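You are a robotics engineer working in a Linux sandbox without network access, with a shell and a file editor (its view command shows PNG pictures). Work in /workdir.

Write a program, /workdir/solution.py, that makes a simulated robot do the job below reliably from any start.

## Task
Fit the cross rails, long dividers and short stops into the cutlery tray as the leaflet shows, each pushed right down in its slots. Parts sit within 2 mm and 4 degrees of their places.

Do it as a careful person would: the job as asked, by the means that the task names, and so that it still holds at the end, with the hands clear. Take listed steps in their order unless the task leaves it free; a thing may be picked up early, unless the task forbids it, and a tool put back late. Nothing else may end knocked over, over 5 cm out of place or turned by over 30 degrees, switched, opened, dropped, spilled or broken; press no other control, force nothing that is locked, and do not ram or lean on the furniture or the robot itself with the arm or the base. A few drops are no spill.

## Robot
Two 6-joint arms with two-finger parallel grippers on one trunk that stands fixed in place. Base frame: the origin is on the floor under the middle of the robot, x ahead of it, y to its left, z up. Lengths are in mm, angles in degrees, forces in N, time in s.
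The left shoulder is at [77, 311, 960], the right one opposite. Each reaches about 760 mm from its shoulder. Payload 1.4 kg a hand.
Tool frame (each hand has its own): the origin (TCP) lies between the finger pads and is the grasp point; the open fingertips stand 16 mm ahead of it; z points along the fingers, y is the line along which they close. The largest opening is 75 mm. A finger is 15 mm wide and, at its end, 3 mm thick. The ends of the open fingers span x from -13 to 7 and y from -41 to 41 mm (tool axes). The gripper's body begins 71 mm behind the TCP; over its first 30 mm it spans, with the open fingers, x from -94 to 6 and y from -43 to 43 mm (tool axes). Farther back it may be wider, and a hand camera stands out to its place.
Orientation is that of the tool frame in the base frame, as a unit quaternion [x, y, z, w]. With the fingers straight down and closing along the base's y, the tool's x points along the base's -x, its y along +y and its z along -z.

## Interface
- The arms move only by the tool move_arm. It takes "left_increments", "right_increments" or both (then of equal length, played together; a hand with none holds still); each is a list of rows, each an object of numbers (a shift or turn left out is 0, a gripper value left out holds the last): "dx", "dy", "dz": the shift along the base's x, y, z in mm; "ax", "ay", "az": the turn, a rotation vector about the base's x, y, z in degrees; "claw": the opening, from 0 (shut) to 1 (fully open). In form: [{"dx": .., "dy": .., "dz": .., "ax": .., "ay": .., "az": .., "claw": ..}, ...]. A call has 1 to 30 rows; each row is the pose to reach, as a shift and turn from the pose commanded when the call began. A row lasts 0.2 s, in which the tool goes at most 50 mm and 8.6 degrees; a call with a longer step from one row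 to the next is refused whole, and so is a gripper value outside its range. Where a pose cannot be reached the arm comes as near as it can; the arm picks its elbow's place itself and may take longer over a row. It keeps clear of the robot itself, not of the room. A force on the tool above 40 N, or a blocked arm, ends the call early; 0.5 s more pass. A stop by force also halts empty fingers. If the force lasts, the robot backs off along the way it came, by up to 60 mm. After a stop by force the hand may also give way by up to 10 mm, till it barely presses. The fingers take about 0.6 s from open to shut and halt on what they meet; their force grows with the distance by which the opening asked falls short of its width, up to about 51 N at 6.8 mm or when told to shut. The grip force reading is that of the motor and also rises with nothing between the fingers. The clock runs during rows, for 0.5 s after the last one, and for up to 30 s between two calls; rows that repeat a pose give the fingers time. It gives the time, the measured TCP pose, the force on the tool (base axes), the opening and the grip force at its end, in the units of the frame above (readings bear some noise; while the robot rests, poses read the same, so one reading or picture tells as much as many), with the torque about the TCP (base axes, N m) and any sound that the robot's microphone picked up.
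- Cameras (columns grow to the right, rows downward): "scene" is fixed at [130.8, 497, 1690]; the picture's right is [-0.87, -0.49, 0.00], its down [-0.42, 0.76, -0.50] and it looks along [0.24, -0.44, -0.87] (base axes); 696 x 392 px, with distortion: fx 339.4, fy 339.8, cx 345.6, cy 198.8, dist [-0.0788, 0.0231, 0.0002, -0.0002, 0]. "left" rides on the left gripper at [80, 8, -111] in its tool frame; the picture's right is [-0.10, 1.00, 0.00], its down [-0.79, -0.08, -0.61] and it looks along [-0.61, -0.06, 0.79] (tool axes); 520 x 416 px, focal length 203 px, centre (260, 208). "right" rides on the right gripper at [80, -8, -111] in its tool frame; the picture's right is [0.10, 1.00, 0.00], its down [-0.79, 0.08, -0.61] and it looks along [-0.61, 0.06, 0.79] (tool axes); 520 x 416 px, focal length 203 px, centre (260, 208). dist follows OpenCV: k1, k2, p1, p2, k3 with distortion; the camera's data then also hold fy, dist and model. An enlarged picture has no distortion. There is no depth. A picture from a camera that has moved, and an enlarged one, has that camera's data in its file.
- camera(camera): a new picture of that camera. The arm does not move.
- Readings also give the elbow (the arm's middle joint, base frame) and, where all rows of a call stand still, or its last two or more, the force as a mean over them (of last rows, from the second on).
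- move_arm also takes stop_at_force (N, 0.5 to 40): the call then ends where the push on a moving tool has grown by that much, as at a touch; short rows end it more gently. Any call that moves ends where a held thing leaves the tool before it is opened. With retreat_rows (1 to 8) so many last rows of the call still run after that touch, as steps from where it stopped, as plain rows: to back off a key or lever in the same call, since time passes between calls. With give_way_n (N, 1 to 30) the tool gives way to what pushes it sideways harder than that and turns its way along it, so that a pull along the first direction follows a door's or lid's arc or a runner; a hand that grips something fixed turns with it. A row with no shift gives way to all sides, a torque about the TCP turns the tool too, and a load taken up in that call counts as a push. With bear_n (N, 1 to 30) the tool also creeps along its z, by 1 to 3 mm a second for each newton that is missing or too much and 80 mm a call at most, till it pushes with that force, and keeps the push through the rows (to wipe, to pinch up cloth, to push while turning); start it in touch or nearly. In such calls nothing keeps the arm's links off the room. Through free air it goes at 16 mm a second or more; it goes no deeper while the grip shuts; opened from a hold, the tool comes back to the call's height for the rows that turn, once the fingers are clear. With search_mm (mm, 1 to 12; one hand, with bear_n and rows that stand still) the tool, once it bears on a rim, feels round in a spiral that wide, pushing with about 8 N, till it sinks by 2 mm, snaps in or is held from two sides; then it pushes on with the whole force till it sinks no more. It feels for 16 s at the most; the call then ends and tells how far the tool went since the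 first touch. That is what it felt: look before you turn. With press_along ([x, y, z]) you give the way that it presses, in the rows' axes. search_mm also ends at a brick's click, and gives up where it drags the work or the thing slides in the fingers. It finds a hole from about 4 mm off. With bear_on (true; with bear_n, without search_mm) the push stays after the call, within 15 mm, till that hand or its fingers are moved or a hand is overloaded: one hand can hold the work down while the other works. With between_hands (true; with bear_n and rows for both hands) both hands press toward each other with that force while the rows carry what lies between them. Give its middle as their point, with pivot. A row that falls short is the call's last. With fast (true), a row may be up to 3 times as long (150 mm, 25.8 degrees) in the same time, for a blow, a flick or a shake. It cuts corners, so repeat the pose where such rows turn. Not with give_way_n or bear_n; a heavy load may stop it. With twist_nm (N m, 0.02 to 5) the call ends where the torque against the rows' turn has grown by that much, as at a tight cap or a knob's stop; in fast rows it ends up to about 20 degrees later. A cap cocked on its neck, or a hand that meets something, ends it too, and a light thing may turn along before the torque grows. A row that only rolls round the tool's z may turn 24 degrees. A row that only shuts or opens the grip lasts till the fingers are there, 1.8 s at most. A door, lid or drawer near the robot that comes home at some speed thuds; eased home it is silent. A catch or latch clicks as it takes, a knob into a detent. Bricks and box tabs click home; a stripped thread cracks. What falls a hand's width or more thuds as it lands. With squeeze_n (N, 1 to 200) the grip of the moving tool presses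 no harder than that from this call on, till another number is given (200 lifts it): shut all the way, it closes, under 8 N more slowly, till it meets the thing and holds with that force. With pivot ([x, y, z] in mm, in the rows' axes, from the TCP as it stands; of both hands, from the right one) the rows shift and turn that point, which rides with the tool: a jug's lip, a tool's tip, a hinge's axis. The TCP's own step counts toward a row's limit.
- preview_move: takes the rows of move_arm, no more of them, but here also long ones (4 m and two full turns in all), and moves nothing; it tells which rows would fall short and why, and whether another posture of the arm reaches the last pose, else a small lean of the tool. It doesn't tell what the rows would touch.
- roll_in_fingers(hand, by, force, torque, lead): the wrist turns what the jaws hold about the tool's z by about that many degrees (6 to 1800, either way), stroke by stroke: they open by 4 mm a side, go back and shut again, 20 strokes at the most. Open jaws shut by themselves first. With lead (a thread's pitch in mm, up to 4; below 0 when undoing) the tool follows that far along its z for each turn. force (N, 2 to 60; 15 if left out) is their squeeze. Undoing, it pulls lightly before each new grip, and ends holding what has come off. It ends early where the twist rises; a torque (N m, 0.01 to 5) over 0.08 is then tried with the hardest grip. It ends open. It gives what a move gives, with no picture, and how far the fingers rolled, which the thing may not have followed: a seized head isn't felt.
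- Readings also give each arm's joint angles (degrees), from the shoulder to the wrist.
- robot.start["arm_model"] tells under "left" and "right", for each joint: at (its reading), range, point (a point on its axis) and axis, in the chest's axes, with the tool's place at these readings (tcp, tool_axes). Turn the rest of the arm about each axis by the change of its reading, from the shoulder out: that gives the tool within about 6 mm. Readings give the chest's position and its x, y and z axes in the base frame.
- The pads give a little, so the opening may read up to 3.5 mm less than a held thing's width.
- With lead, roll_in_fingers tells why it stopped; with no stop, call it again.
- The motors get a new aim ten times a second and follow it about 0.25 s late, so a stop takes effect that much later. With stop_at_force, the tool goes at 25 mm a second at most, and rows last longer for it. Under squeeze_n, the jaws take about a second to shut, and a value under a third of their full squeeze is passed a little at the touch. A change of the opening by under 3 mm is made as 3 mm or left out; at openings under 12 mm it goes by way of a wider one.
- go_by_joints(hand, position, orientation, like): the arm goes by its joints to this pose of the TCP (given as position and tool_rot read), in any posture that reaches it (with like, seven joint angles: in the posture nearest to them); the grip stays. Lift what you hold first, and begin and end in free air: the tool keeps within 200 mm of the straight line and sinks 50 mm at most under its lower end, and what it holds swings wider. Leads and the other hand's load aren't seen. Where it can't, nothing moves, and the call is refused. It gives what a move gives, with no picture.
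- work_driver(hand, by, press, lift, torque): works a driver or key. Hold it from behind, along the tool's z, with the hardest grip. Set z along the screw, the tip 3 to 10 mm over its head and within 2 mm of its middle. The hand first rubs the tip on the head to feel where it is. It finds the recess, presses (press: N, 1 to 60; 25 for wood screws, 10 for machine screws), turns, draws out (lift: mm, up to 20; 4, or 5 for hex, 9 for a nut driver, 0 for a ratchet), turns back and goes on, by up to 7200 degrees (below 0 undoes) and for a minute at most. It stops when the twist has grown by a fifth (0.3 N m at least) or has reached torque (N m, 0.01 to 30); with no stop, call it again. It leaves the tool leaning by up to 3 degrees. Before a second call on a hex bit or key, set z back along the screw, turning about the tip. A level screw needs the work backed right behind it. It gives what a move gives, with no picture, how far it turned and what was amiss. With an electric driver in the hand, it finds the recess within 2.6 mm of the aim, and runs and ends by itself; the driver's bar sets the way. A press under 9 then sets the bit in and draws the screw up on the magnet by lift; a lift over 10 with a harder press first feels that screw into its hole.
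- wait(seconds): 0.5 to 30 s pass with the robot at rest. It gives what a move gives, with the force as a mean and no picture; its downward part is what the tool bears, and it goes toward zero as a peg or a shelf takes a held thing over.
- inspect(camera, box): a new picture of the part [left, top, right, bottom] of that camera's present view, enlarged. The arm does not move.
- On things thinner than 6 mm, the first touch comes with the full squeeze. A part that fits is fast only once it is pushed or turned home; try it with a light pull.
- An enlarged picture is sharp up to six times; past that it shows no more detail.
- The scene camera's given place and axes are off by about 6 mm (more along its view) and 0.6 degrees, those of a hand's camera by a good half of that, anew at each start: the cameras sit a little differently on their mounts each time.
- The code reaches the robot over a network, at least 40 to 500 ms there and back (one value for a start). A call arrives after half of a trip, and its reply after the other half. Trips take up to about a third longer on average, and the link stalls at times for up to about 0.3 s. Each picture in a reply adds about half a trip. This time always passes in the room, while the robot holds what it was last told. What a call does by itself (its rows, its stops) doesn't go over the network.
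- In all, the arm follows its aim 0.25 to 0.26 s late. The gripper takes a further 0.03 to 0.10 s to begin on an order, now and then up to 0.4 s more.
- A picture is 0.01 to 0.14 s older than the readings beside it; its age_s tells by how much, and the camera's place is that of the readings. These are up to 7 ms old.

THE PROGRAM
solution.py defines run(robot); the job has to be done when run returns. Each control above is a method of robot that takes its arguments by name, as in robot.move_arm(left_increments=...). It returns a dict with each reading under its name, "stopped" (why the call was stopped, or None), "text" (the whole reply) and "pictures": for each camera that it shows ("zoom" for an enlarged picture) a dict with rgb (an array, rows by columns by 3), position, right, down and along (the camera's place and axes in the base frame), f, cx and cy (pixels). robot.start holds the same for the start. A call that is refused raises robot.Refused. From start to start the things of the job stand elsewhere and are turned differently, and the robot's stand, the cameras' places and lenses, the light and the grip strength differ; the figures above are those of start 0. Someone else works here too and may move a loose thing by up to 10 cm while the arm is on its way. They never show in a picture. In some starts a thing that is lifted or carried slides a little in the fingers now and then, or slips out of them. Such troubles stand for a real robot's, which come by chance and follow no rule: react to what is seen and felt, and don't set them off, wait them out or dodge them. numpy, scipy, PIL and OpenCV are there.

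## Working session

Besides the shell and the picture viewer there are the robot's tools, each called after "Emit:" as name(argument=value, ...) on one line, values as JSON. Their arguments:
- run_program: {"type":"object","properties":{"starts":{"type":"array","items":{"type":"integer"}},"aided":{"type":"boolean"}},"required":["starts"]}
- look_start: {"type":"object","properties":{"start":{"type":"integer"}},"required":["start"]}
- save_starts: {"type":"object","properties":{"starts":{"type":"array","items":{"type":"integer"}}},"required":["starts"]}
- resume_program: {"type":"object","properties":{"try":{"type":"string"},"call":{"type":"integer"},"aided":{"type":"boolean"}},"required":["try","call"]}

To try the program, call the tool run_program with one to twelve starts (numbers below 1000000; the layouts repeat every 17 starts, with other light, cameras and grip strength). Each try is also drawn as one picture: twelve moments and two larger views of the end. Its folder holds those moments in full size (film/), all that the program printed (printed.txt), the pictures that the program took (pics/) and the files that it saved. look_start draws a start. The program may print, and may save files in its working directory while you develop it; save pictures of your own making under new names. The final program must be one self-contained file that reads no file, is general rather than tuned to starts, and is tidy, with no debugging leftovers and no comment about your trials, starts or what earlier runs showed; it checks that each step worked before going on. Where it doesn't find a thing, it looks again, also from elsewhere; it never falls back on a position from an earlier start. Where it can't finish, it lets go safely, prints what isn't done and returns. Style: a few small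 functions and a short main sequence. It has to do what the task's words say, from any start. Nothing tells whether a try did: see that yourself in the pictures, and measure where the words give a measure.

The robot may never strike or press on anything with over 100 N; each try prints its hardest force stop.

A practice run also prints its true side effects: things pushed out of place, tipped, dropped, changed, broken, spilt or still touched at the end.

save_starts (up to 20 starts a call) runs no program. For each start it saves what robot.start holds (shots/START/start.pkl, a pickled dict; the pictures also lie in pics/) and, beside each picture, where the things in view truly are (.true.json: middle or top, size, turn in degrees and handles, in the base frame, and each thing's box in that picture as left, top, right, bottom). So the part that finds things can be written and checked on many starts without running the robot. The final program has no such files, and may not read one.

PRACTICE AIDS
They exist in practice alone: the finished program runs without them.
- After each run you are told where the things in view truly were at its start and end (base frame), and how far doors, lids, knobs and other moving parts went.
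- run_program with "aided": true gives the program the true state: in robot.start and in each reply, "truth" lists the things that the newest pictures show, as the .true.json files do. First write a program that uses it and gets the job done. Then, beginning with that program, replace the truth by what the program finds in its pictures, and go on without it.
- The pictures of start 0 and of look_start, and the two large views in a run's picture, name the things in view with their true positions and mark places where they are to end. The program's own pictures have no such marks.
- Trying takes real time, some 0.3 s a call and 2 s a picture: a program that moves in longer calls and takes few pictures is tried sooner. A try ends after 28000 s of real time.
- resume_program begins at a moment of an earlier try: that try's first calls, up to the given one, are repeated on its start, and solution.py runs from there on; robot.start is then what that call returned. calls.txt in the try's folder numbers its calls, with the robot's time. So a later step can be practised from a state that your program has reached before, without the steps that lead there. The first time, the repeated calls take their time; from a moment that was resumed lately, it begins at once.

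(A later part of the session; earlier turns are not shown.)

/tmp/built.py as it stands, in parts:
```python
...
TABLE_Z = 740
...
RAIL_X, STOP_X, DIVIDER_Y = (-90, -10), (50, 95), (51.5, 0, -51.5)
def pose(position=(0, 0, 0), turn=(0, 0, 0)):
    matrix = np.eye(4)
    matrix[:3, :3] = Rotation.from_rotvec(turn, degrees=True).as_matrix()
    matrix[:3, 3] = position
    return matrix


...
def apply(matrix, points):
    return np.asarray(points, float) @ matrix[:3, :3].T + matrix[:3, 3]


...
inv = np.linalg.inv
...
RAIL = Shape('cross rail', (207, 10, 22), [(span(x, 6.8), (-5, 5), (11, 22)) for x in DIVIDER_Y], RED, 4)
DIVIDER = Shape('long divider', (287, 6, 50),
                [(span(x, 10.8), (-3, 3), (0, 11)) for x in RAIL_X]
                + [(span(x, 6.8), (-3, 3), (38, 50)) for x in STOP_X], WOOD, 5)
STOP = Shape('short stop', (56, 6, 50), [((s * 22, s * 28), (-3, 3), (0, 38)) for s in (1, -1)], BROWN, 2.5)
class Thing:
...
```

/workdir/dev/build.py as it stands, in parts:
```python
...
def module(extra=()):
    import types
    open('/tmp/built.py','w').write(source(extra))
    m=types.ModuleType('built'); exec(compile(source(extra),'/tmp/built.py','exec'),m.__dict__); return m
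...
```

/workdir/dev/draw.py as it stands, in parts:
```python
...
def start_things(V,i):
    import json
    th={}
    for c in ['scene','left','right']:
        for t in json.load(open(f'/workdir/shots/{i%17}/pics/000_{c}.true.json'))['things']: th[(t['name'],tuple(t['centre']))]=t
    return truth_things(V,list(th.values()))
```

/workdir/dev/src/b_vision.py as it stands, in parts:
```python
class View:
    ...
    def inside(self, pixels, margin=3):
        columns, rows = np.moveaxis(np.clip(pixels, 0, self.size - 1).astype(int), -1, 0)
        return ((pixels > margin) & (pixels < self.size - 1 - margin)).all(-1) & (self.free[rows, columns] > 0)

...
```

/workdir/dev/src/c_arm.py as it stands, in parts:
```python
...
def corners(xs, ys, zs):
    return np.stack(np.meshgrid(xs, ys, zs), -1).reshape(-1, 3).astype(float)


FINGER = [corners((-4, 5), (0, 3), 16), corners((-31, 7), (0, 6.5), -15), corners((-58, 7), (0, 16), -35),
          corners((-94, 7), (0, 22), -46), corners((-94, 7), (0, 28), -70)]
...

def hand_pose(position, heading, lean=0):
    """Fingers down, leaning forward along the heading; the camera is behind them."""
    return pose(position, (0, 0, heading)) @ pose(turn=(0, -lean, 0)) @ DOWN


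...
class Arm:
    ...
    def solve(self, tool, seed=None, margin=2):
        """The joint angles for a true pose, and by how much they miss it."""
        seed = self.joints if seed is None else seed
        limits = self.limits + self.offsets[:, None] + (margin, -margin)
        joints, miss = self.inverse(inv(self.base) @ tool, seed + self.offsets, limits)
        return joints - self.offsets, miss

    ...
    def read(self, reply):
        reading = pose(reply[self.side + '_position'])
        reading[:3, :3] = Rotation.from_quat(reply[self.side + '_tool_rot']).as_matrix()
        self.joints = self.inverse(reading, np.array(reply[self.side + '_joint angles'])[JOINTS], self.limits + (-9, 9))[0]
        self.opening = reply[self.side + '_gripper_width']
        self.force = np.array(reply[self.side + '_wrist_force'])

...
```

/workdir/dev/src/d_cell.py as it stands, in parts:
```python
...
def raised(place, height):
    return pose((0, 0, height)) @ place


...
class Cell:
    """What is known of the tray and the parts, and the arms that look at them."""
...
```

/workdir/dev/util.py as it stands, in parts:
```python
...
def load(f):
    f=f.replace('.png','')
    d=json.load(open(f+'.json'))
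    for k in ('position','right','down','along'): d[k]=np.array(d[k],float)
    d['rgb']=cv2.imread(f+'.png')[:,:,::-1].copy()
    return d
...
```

View /tmp/m.png

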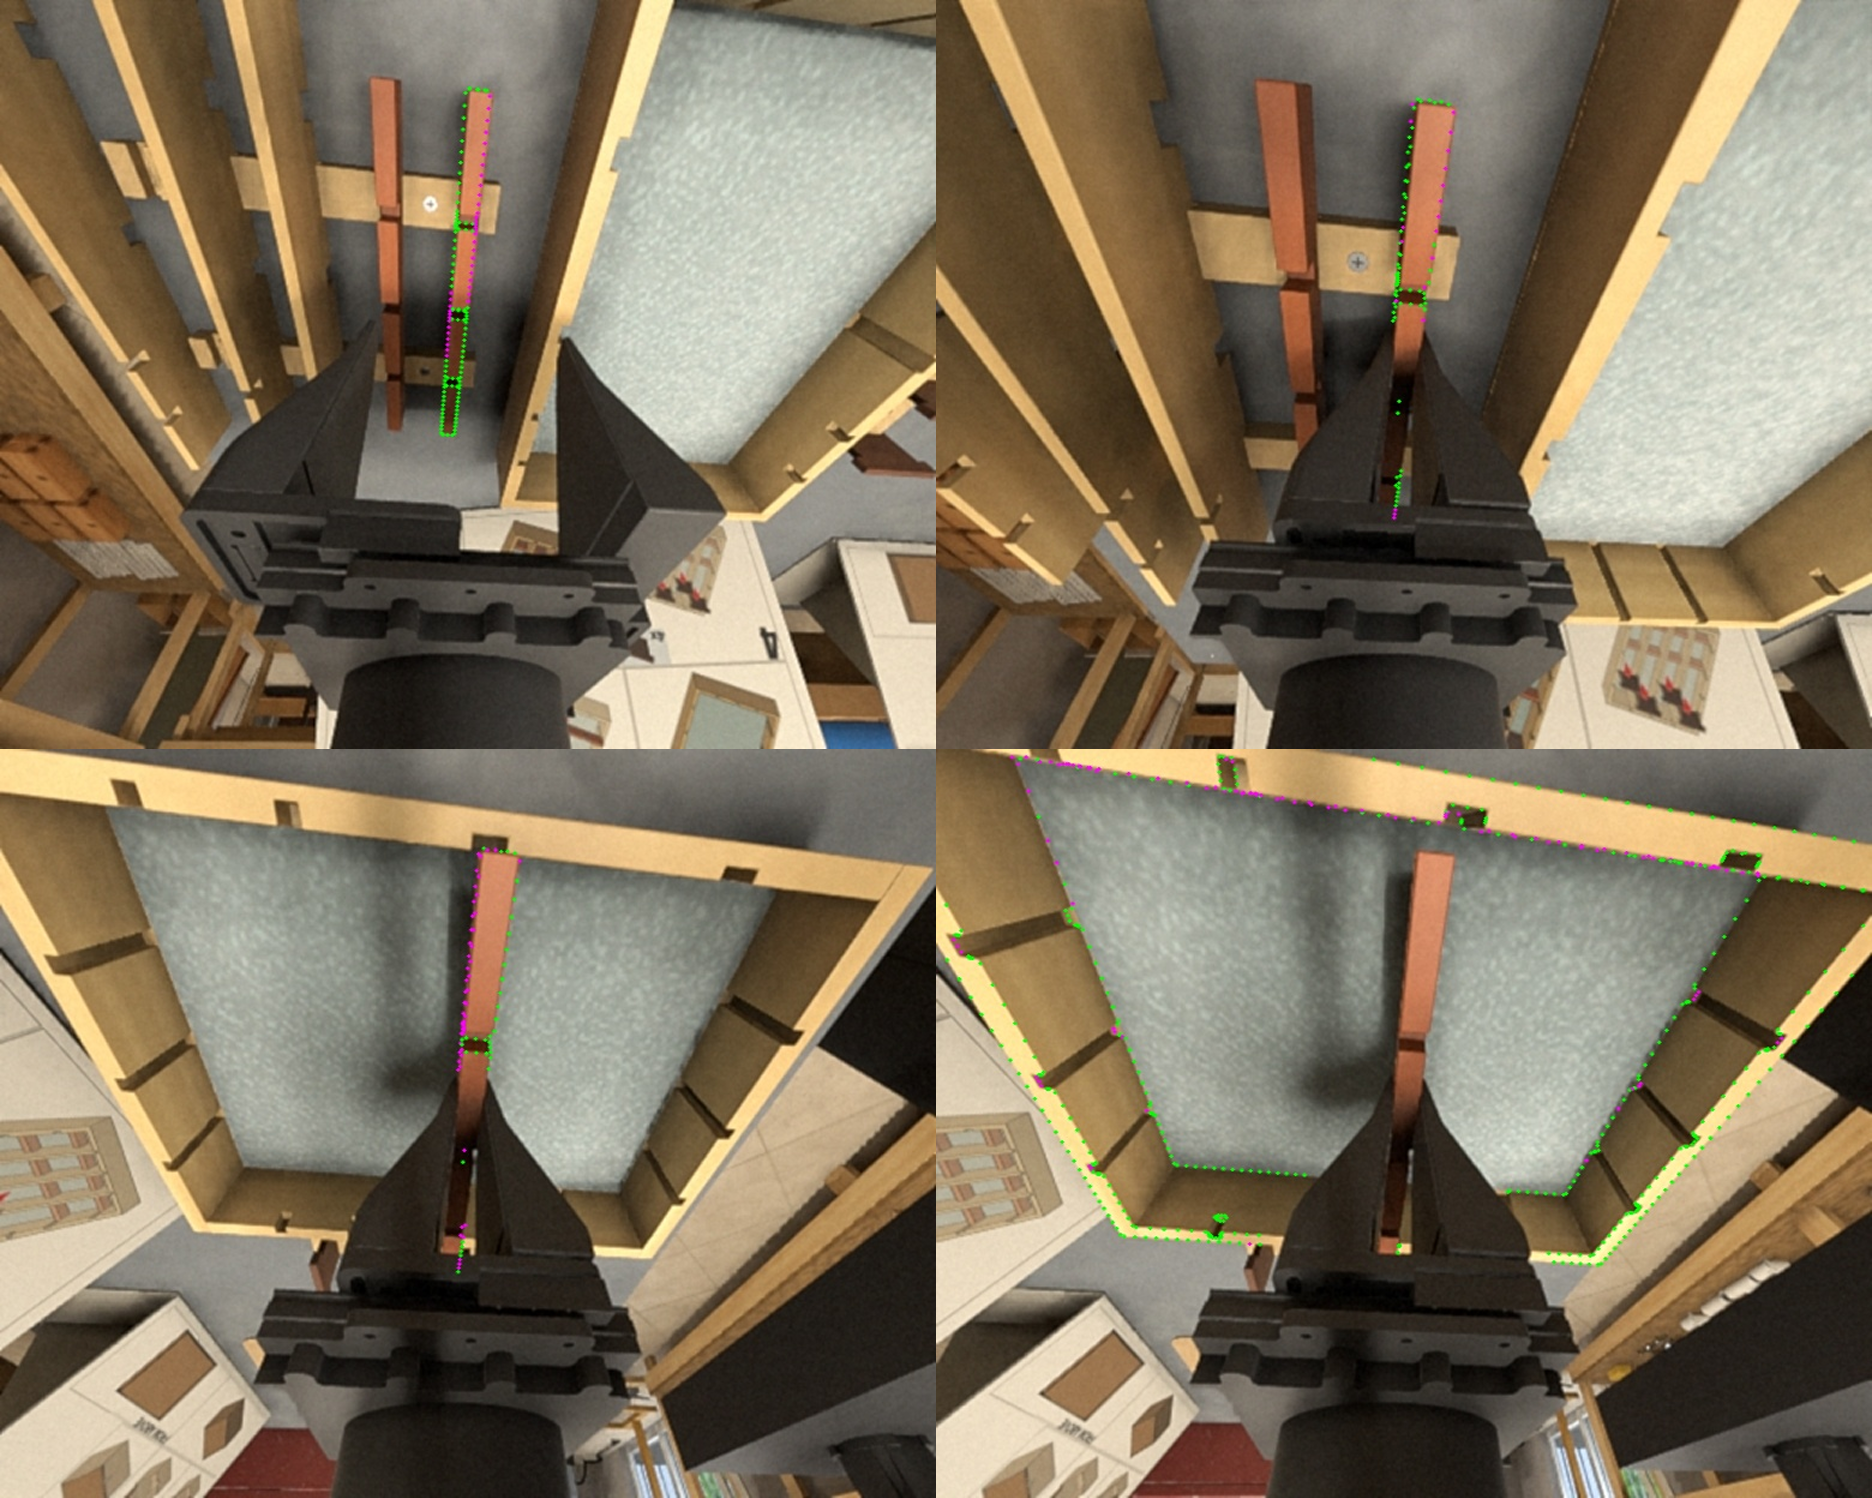

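```bash
cd /workdir/dev/src && python3 - <<'E'
p='c_arm.py'
s=open(p).read()
a=s.index('FINGER = [corners'); b=s.index('def hand_pose(')
s=s[:a]+'''FINGER_Z, FINGER_BACK, FINGER_THICK = (-70, -46, -35, -15, 16), (-94, -94, -58, -31, -4), (28, 22, 16, 6.5, 3)
FINGER = [corners(np.linspace(np.interp(z, FINGER_Z, FINGER_BACK), 7, 9), (0, np.interp(z, FINGER_Z, FINGER_THICK)), z)
          for z in np.linspace(16, -70, 17)]
PALM = corners(np.linspace(-94, 6, 6), np.linspace(-43, 43, 6), (-71, -101))
WRIST = corners((-75, -13), (-31, 31), (-101, -170))
CAMERA = corners((70, 83, 96), np.linspace(-20, 20, 5), (-104, -132))


def hand_lumps(opening):
    """The hand as convex lumps, in the tool's frame."""
    pieces = [np.vstack(FINGER[first:first + 5]) + (0, opening / 2, 0) for first in range(0, 16, 4)]
    return [piece * (1, sign, 1) for piece in pieces for sign in (1, -1)] + [PALM, WRIST, CAMERA]


'''+s[b:]
open(p,'w').write(s)
E
cat > e_plan.py <<'E'
SEATS = ([(RAIL, pose((x, 0, 6), (0, 0, 90))) for x in RAIL_X]
         + [(DIVIDER, pose((0, y, 6))) for y in DIVIDER_Y]
         + [(STOP, pose((x, y, 6), (0, 0, 90))) for x, y in ((95, 77.25), (50, 25.75), (95, -25.75), (50, -77.25))])
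GRIPS = {RAIL: (-22, 15), DIVIDER: (-40, 22), STOP: (0, 18)}
HALF_TURN = pose(turn=(0, 0, 180))


def clearance(points, things):
    """The least distance from the points to the things and the table; below 0 inside."""
    least = points[:, 2].min() - TABLE_Z
    for thing in things:
        local = apply(inv(thing.pose), points)
        local = local[(np.abs(local - (0, 0, thing.shape.size[2] / 2)) < thing.shape.size / 2 + 25).all(1)][:, None]
        if len(local):
            beyond = np.maximum(thing.shape.boxes[:, 0] - local, local - thing.shape.boxes[:, 1])
            least = min(least, (np.linalg.norm(beyond.clip(0), axis=2) + beyond.max(2).clip(None, 0)).min())
    return least


def grip_pose(shape, lean):
    """The tool's pose in a part's frame: on its faces, near the top."""
    along, depth = GRIPS[shape]
    centring = depth * (np.tan(np.radians(lean)) - np.tan(np.radians(42 - lean))) / 2
    return hand_pose((along + centring, 0, shape.size[2] - depth), 0, lean) @ pose((0, 0, -16))


def strain(arm, tools, bend):
    """How awkward these poses are for the arm, which is at its best with the elbow bent and the wrist off its stops."""
    cost, joints = 0, arm.zero
    for tool in tools:
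        joints, miss = arm.solve(tool, joints)
        if miss > 0.5:
            return np.inf
        room = np.minimum(joints - arm.limits[:, 0], arm.limits[:, 1] - joints)
        cost = max(cost, max(0, bend - joints[2]) ** 2 / 50 + ((12 - room[3:]).clip(0) ** 2).sum() / 10)
    return cost


def crowding(tool, opening, things):
    free = clearance(apply(tool, np.vstack(hand_lumps(opening))), things)
    return max(0, 5 - free) ** 2 / 2


class Plan:
    def __init__(self, cost, arm=None, part=None, grip=None, seat=None, opening=None):
        self.cost, self.arm, self.part, self.grip, self.seat, self.opening = cost, arm, part, grip, seat, opening


def seat_plans(cell, shape, seat, tray):
    """The ways to hold a part while it goes into this seat of a tray that stands there, best first."""
    others = [Thing(thing.shape, tray @ inv(cell.tray.pose) @ thing.pose) for thing in [cell.tray] + cell.fitted]
    plans = []
    for arm in cell.arms:
        for flip in (np.eye(4), HALF_TURN):
            for lean in range(0, 45, 5):
                grip = flip @ grip_pose(shape, lean)
                tool = tray @ seat @ grip
                if (tool[:2, 0] @ (tool[:3, 3] - arm.pivots[0])[:2]) < 100:
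                    cost = lean / 8 + strain(arm, [tool, raised(tool, 60)], 65)
                    if cost < np.inf:
                        plans.append(Plan(cost + crowding(tool, shape.size[1] + 8, others + cell.loose), arm, None, grip, seat))
    return sorted(plans, key=lambda plan: plan.cost)
E
cd /workdir; cat > /tmp/t.py <<'E'
import sys,pickle,numpy as np,time,cv2
sys.path.insert(0,'dev'); import build, draw
V=build.module(['dbg.py'])
class R: pass
for i,shifts in ((2,(0,40,70,100)),(0,(0,60,110)),(1,(0,)),(6,(0,)),(13,(0,60))):
    r=R(); r.start=pickle.load(open(f'shots/{i}/start.pkl','rb'))
    cell=V.Cell(r); th=draw.start_things(V,i)
    cell.tray=[t for t in th if t.shape is V.TRAY][0]; cell.loose=[t for t in th if t.shape is not V.TRAY]
    for shape,seat in V.SEATS:
        out=[]
        for sh in shifts:
            tray=cell.tray.pose@V.pose((-sh,0,0)); t=time.time()
            ps=V.seat_plans(cell,shape,seat,tray); s=''
            for a in cell.arms:
                p=[p for p in ps if p.arm is a]
                if not p: s+='%s       -         '%a.side[0]; continue
                p=p[0]; tool=tray@seat@p.grip; q=a.solve(tool,a.zero)[0]; q2=a.solve(V.raised(tool,60),q)[0]
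                s+='%s c%3.0f l%2.0f e%3.0f/%3.0f '%(a.side[0],p.cost,np.degrees(np.arccos(min(1,-tool[2,2]))),q[2],q2[2])
            out.append(s)
        print(i,shape.name[:5],'%4d %4d'%tuple(seat[:2,3]),'|'.join(out),'%.1fs'%(time.time()-t))
        cell.fitted.append(V.Thing(shape,cell.tray.pose@seat))
E
python3 /tmp/t.py
```

```text
2 cross  -90    0 l c  0 l 0 e 96/ 91 r c  0 l 0 e 77/ 72 |l c  0 l 0 e105/101 r c  0 l 0 e 86/ 82 |l c  0 l 0 e111/106 r c  0 l 0 e 92/ 88 |l c  0 l 0 e116/112 r c  0 l 0 e 98/ 93  0.1s
2 cross  -10    0 l c  0 l 0 e 72/ 67 r c  2 l15 e 70/ 65 |l c  0 l 0 e 85/ 81 r c  1 l 5 e 71/ 66 |l c  0 l 0 e 93/ 89 r c  0 l 0 e 74/ 69 |l c  0 l 0 e100/ 96 r c  0 l 0 e 82/ 77  0.1s
2 long     0   51 l c  0 l 0 e 85/ 79 r c  3 l25 e 68/ 61 |l c  0 l 0 e 97/ 91 r c  2 l15 e 67/ 60 |l c  0 l 0 e105/ 99 r c  1 l10 e 69/ 62 |l c  0 l 0 e112/107 r c  1 l 0 e 67/ 60  0.1s
2 long     0    0 l c  0 l 0 e 73/ 67 r c  2 l15 e 73/ 67 |l c  0 l 0 e 86/ 81 r c  1 l 0 e 67/ 60 |l c  0 l 0 e 95/ 89 r c  0 l 0 e 76/ 70 |l c  0 l 0 e102/ 97 r c  0 l 0 e 84/ 79  0.1s
2 long     0  -51 l c  1 l10 e 73/ 66 r c  0 l 0 e 68/ 62 |l c  0 l 0 e 73/ 67 r c  0 l 0 e 82/ 76 |l c  0 l 0 e 82/ 76 r c  0 l 0 e 90/ 85 |l c  0 l 0 e 89/ 84 r c  0 l 0 e 98/ 92  0.1s
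2 short   95   77 l c  6 l40 e 66/ 60 r       -         |l c  2 l15 e 70/ 63 r c 33 l40 e 40/ 28 |l c  0 l 0 e 71/ 64 r c  9 l40 e 58/ 52 |l c  0 l 0 e 82/ 76 r c  5 l40 e 71/ 65  0.1s
2 short   50   25 l c  3 l20 e 67/ 60 r c  7 l40 e 62/ 56 |l c  1 l 5 e 69/ 62 r c  4 l30 e 66/ 60 |l c  0 l 0 e 75/ 69 r c  3 l25 e 71/ 65 |l c  0 l 0 e 85/ 79 r c  2 l15 e 68/ 61  0.1s
2 short   95  -25 l c 12 l40 e 54/ 46 r c 16 l40 e 50/ 41 |l c  4 l35 e 69/ 63 r c  5 l35 e 66/ 59 |l c  3 l25 e 72/ 65 r c  3 l25 e 68/ 61 |l c  2 l10 e 67/ 59 r c  2 l15 e 68/ 60  0.1s
2 short   50  -77 l c  6 l40 e 66/ 60 r c  3 l25 e 68/ 61 |l c  4 l30 e 71/ 65 r c  1 l10 e 70/ 63 |l c  3 l20 e 70/ 63 r c  0 l 0 e 70/ 64 |l c  2 l10 e 67/ 60 r c  0 l 0 e 80/ 74  0.1s
0 cross  -90    0 l c  1 l 5 e 70/ 65 r c  3 l20 e 69/ 63 |l c  0 l 0 e 85/ 81 r c  1 l 5 e 71/ 66 |l c  0 l 0 e 98/ 94 r c  0 l 0 e 79/ 75  0.1s
0 cross  -10    0 l c  8 l30 e 58/ 52 r c 14 l40 e 54/ 49 |l c  2 l10 e 67/ 61 r c  4 l25 e 66/ 61 |l c  0 l 0 e 76/ 71 r c  1 l10 e 67/ 62  0.1s
0 long     0   51 l c  2 l15 e 70/ 63 r c  9 l40 e 57/ 51 |l c  0 l 0 e 70/ 63 r c  4 l35 e 69/ 64 |l c  0 l 0 e 88/ 82 r c  3 l25 e 71/ 64  0.1s
0 long     0    0 l c  3 l25 e 74/ 68 r c  4 l35 e 69/ 64 |l c  1 l10 e 73/ 67 r c  3 l20 e 67/ 61 |l c  0 l 0 e 77/ 71 r c  1 l10 e 70/ 63  0.1s
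0 long     0  -51 l c  4 l30 e 67/ 61 r c  3 l25 e 69/ 63 |l c  2 l20 e 73/ 67 r c  2 l10 e 68/ 61 |l c  1 l 5 e 69/ 62 r c  0 l 0 e 72/ 66  0.1s
0 short   95   77 l       -         r       -         |l c 34 l40 e 40/ 27 r       -         |l c  4 l30 e 66/ 59 r       -          0.1s
0 short   50   25 l       -         r       -         |l c  6 l40 e 65/ 59 r c 58 l40 e 35/ 14 |l c  2 l15 e 67/ 60 r c  6 l40 e 66/ 61  0.1s
0 short   95  -25 l       -         r       -         |l       -         r       -         |l c  8 l40 e 60/ 53 r c 10 l40 e 56/ 49  0.1s
0 short   50  -77 l       -         r       -         |l c 26 l40 e 43/ 33 r c  7 l40 e 62/ 56 |l c  5 l40 e 70/ 65 r c  3 l20 e 68/ 61  0.1s
1 cross  -90    0 l c  2 l10 e 66/ 61 r c  0 l 0 e141/136  0.1s
1 cross  -10    0 l c  3 l20 e 66/ 60 r c  0 l 0 e123/119  0.1s
1 long     0   51 l c  2 l15 e 71/ 64 r c  0 l 0 e116/111  0.1s
1 long     0    0 l c  5 l40 e 69/ 63 r c  0 l 0 e123/118  0.1s
1 long     0  -51 l       -         r c  0 l 0 e128/123  0.1s
1 short   95   77 l c  4 l35 e 71/ 65 r c  0 l 0 e 77/ 71  0.1s
1 short   50   25 l c  4 l35 e 71/ 66 r c  0 l 0 e100/ 95  0.1s
1 short   95  -25 l c 42 l40 e 37/ 22 r c  0 l 0 e 94/ 89  0.2s
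1 short   50  -77 l       -         r c  0 l 0 e113/107  0.2s
6 cross  -90    0 l c  3 l20 e 66/ 61 r c  0 l 0 e133/128  0.1s
6 cross  -10    0 l c  7 l30 e 59/ 54 r c  0 l 0 e114/110  0.1s
6 long     0   51 l c  4 l30 e 68/ 61 r c  0 l 0 e107/102  0.1s
6 long     0    0 l c 13 l40 e 52/ 45 r c  0 l 0 e113/108  0.1s
6 long     0  -51 l       -         r c  0 l 0 e117/112  0.1s
6 short   95   77 l c 19 l40 e 48/ 39 r c  1 l10 e 70/ 63  0.1s
6 short   50   25 l c 14 l40 e 51/ 44 r c  0 l 0 e 89/ 83  0.1s
6 short   95  -25 l       -         r c  0 l 0 e 80/ 74  0.2s
6 short   50  -77 l       -         r c  0 l 0 e100/ 95  0.2s
13 cross  -90    0 l c  0 l 0 e112/108 r c  1 l 0 e 63/ 57 |l c  0 l 0 e113/109 r c  0 l 0 e 88/ 84  0.1s
13 cross  -10    0 l c  0 l 0 e106/102 r       -         |l c  0 l 0 e111/107 r c  6 l20 e 58/ 52  0.1s
13 long     0   51 l c  0 l 0 e122/117 r c  4 l30 e 75/ 69 |l c  0 l 0 e128/122 r c  2 l15 e 74/ 68  0.1s
13 long     0    0 l c  0 l 0 e109/104 r c  3 l25 e 72/ 66 |l c  0 l 0 e114/109 r c  1 l10 e 71/ 64  0.1s
13 long     0  -51 l c  0 l 0 e 94/ 89 r c  3 l25 e 75/ 69 |l c  0 l 0 e 99/ 94 r c  1 l10 e 74/ 67  0.1s
13 short   95   77 l c  0 l 0 e104/ 99 r       -         |l c  0 l 0 e114/109 r       -          0.1s
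13 short   50   25 l c  0 l 0 e 99/ 93 r       -         |l c  0 l 0 e106/101 r       -          0.1s
13 short   95  -25 l c  0 l 0 e 74/ 67 r       -         |l c  0 l 0 e 85/ 79 r       -          0.2s
13 short   50  -77 l c  1 l 5 e 70/ 63 r       -         |l c  0 l 0 e 71/ 65 r       -          0.2s
```

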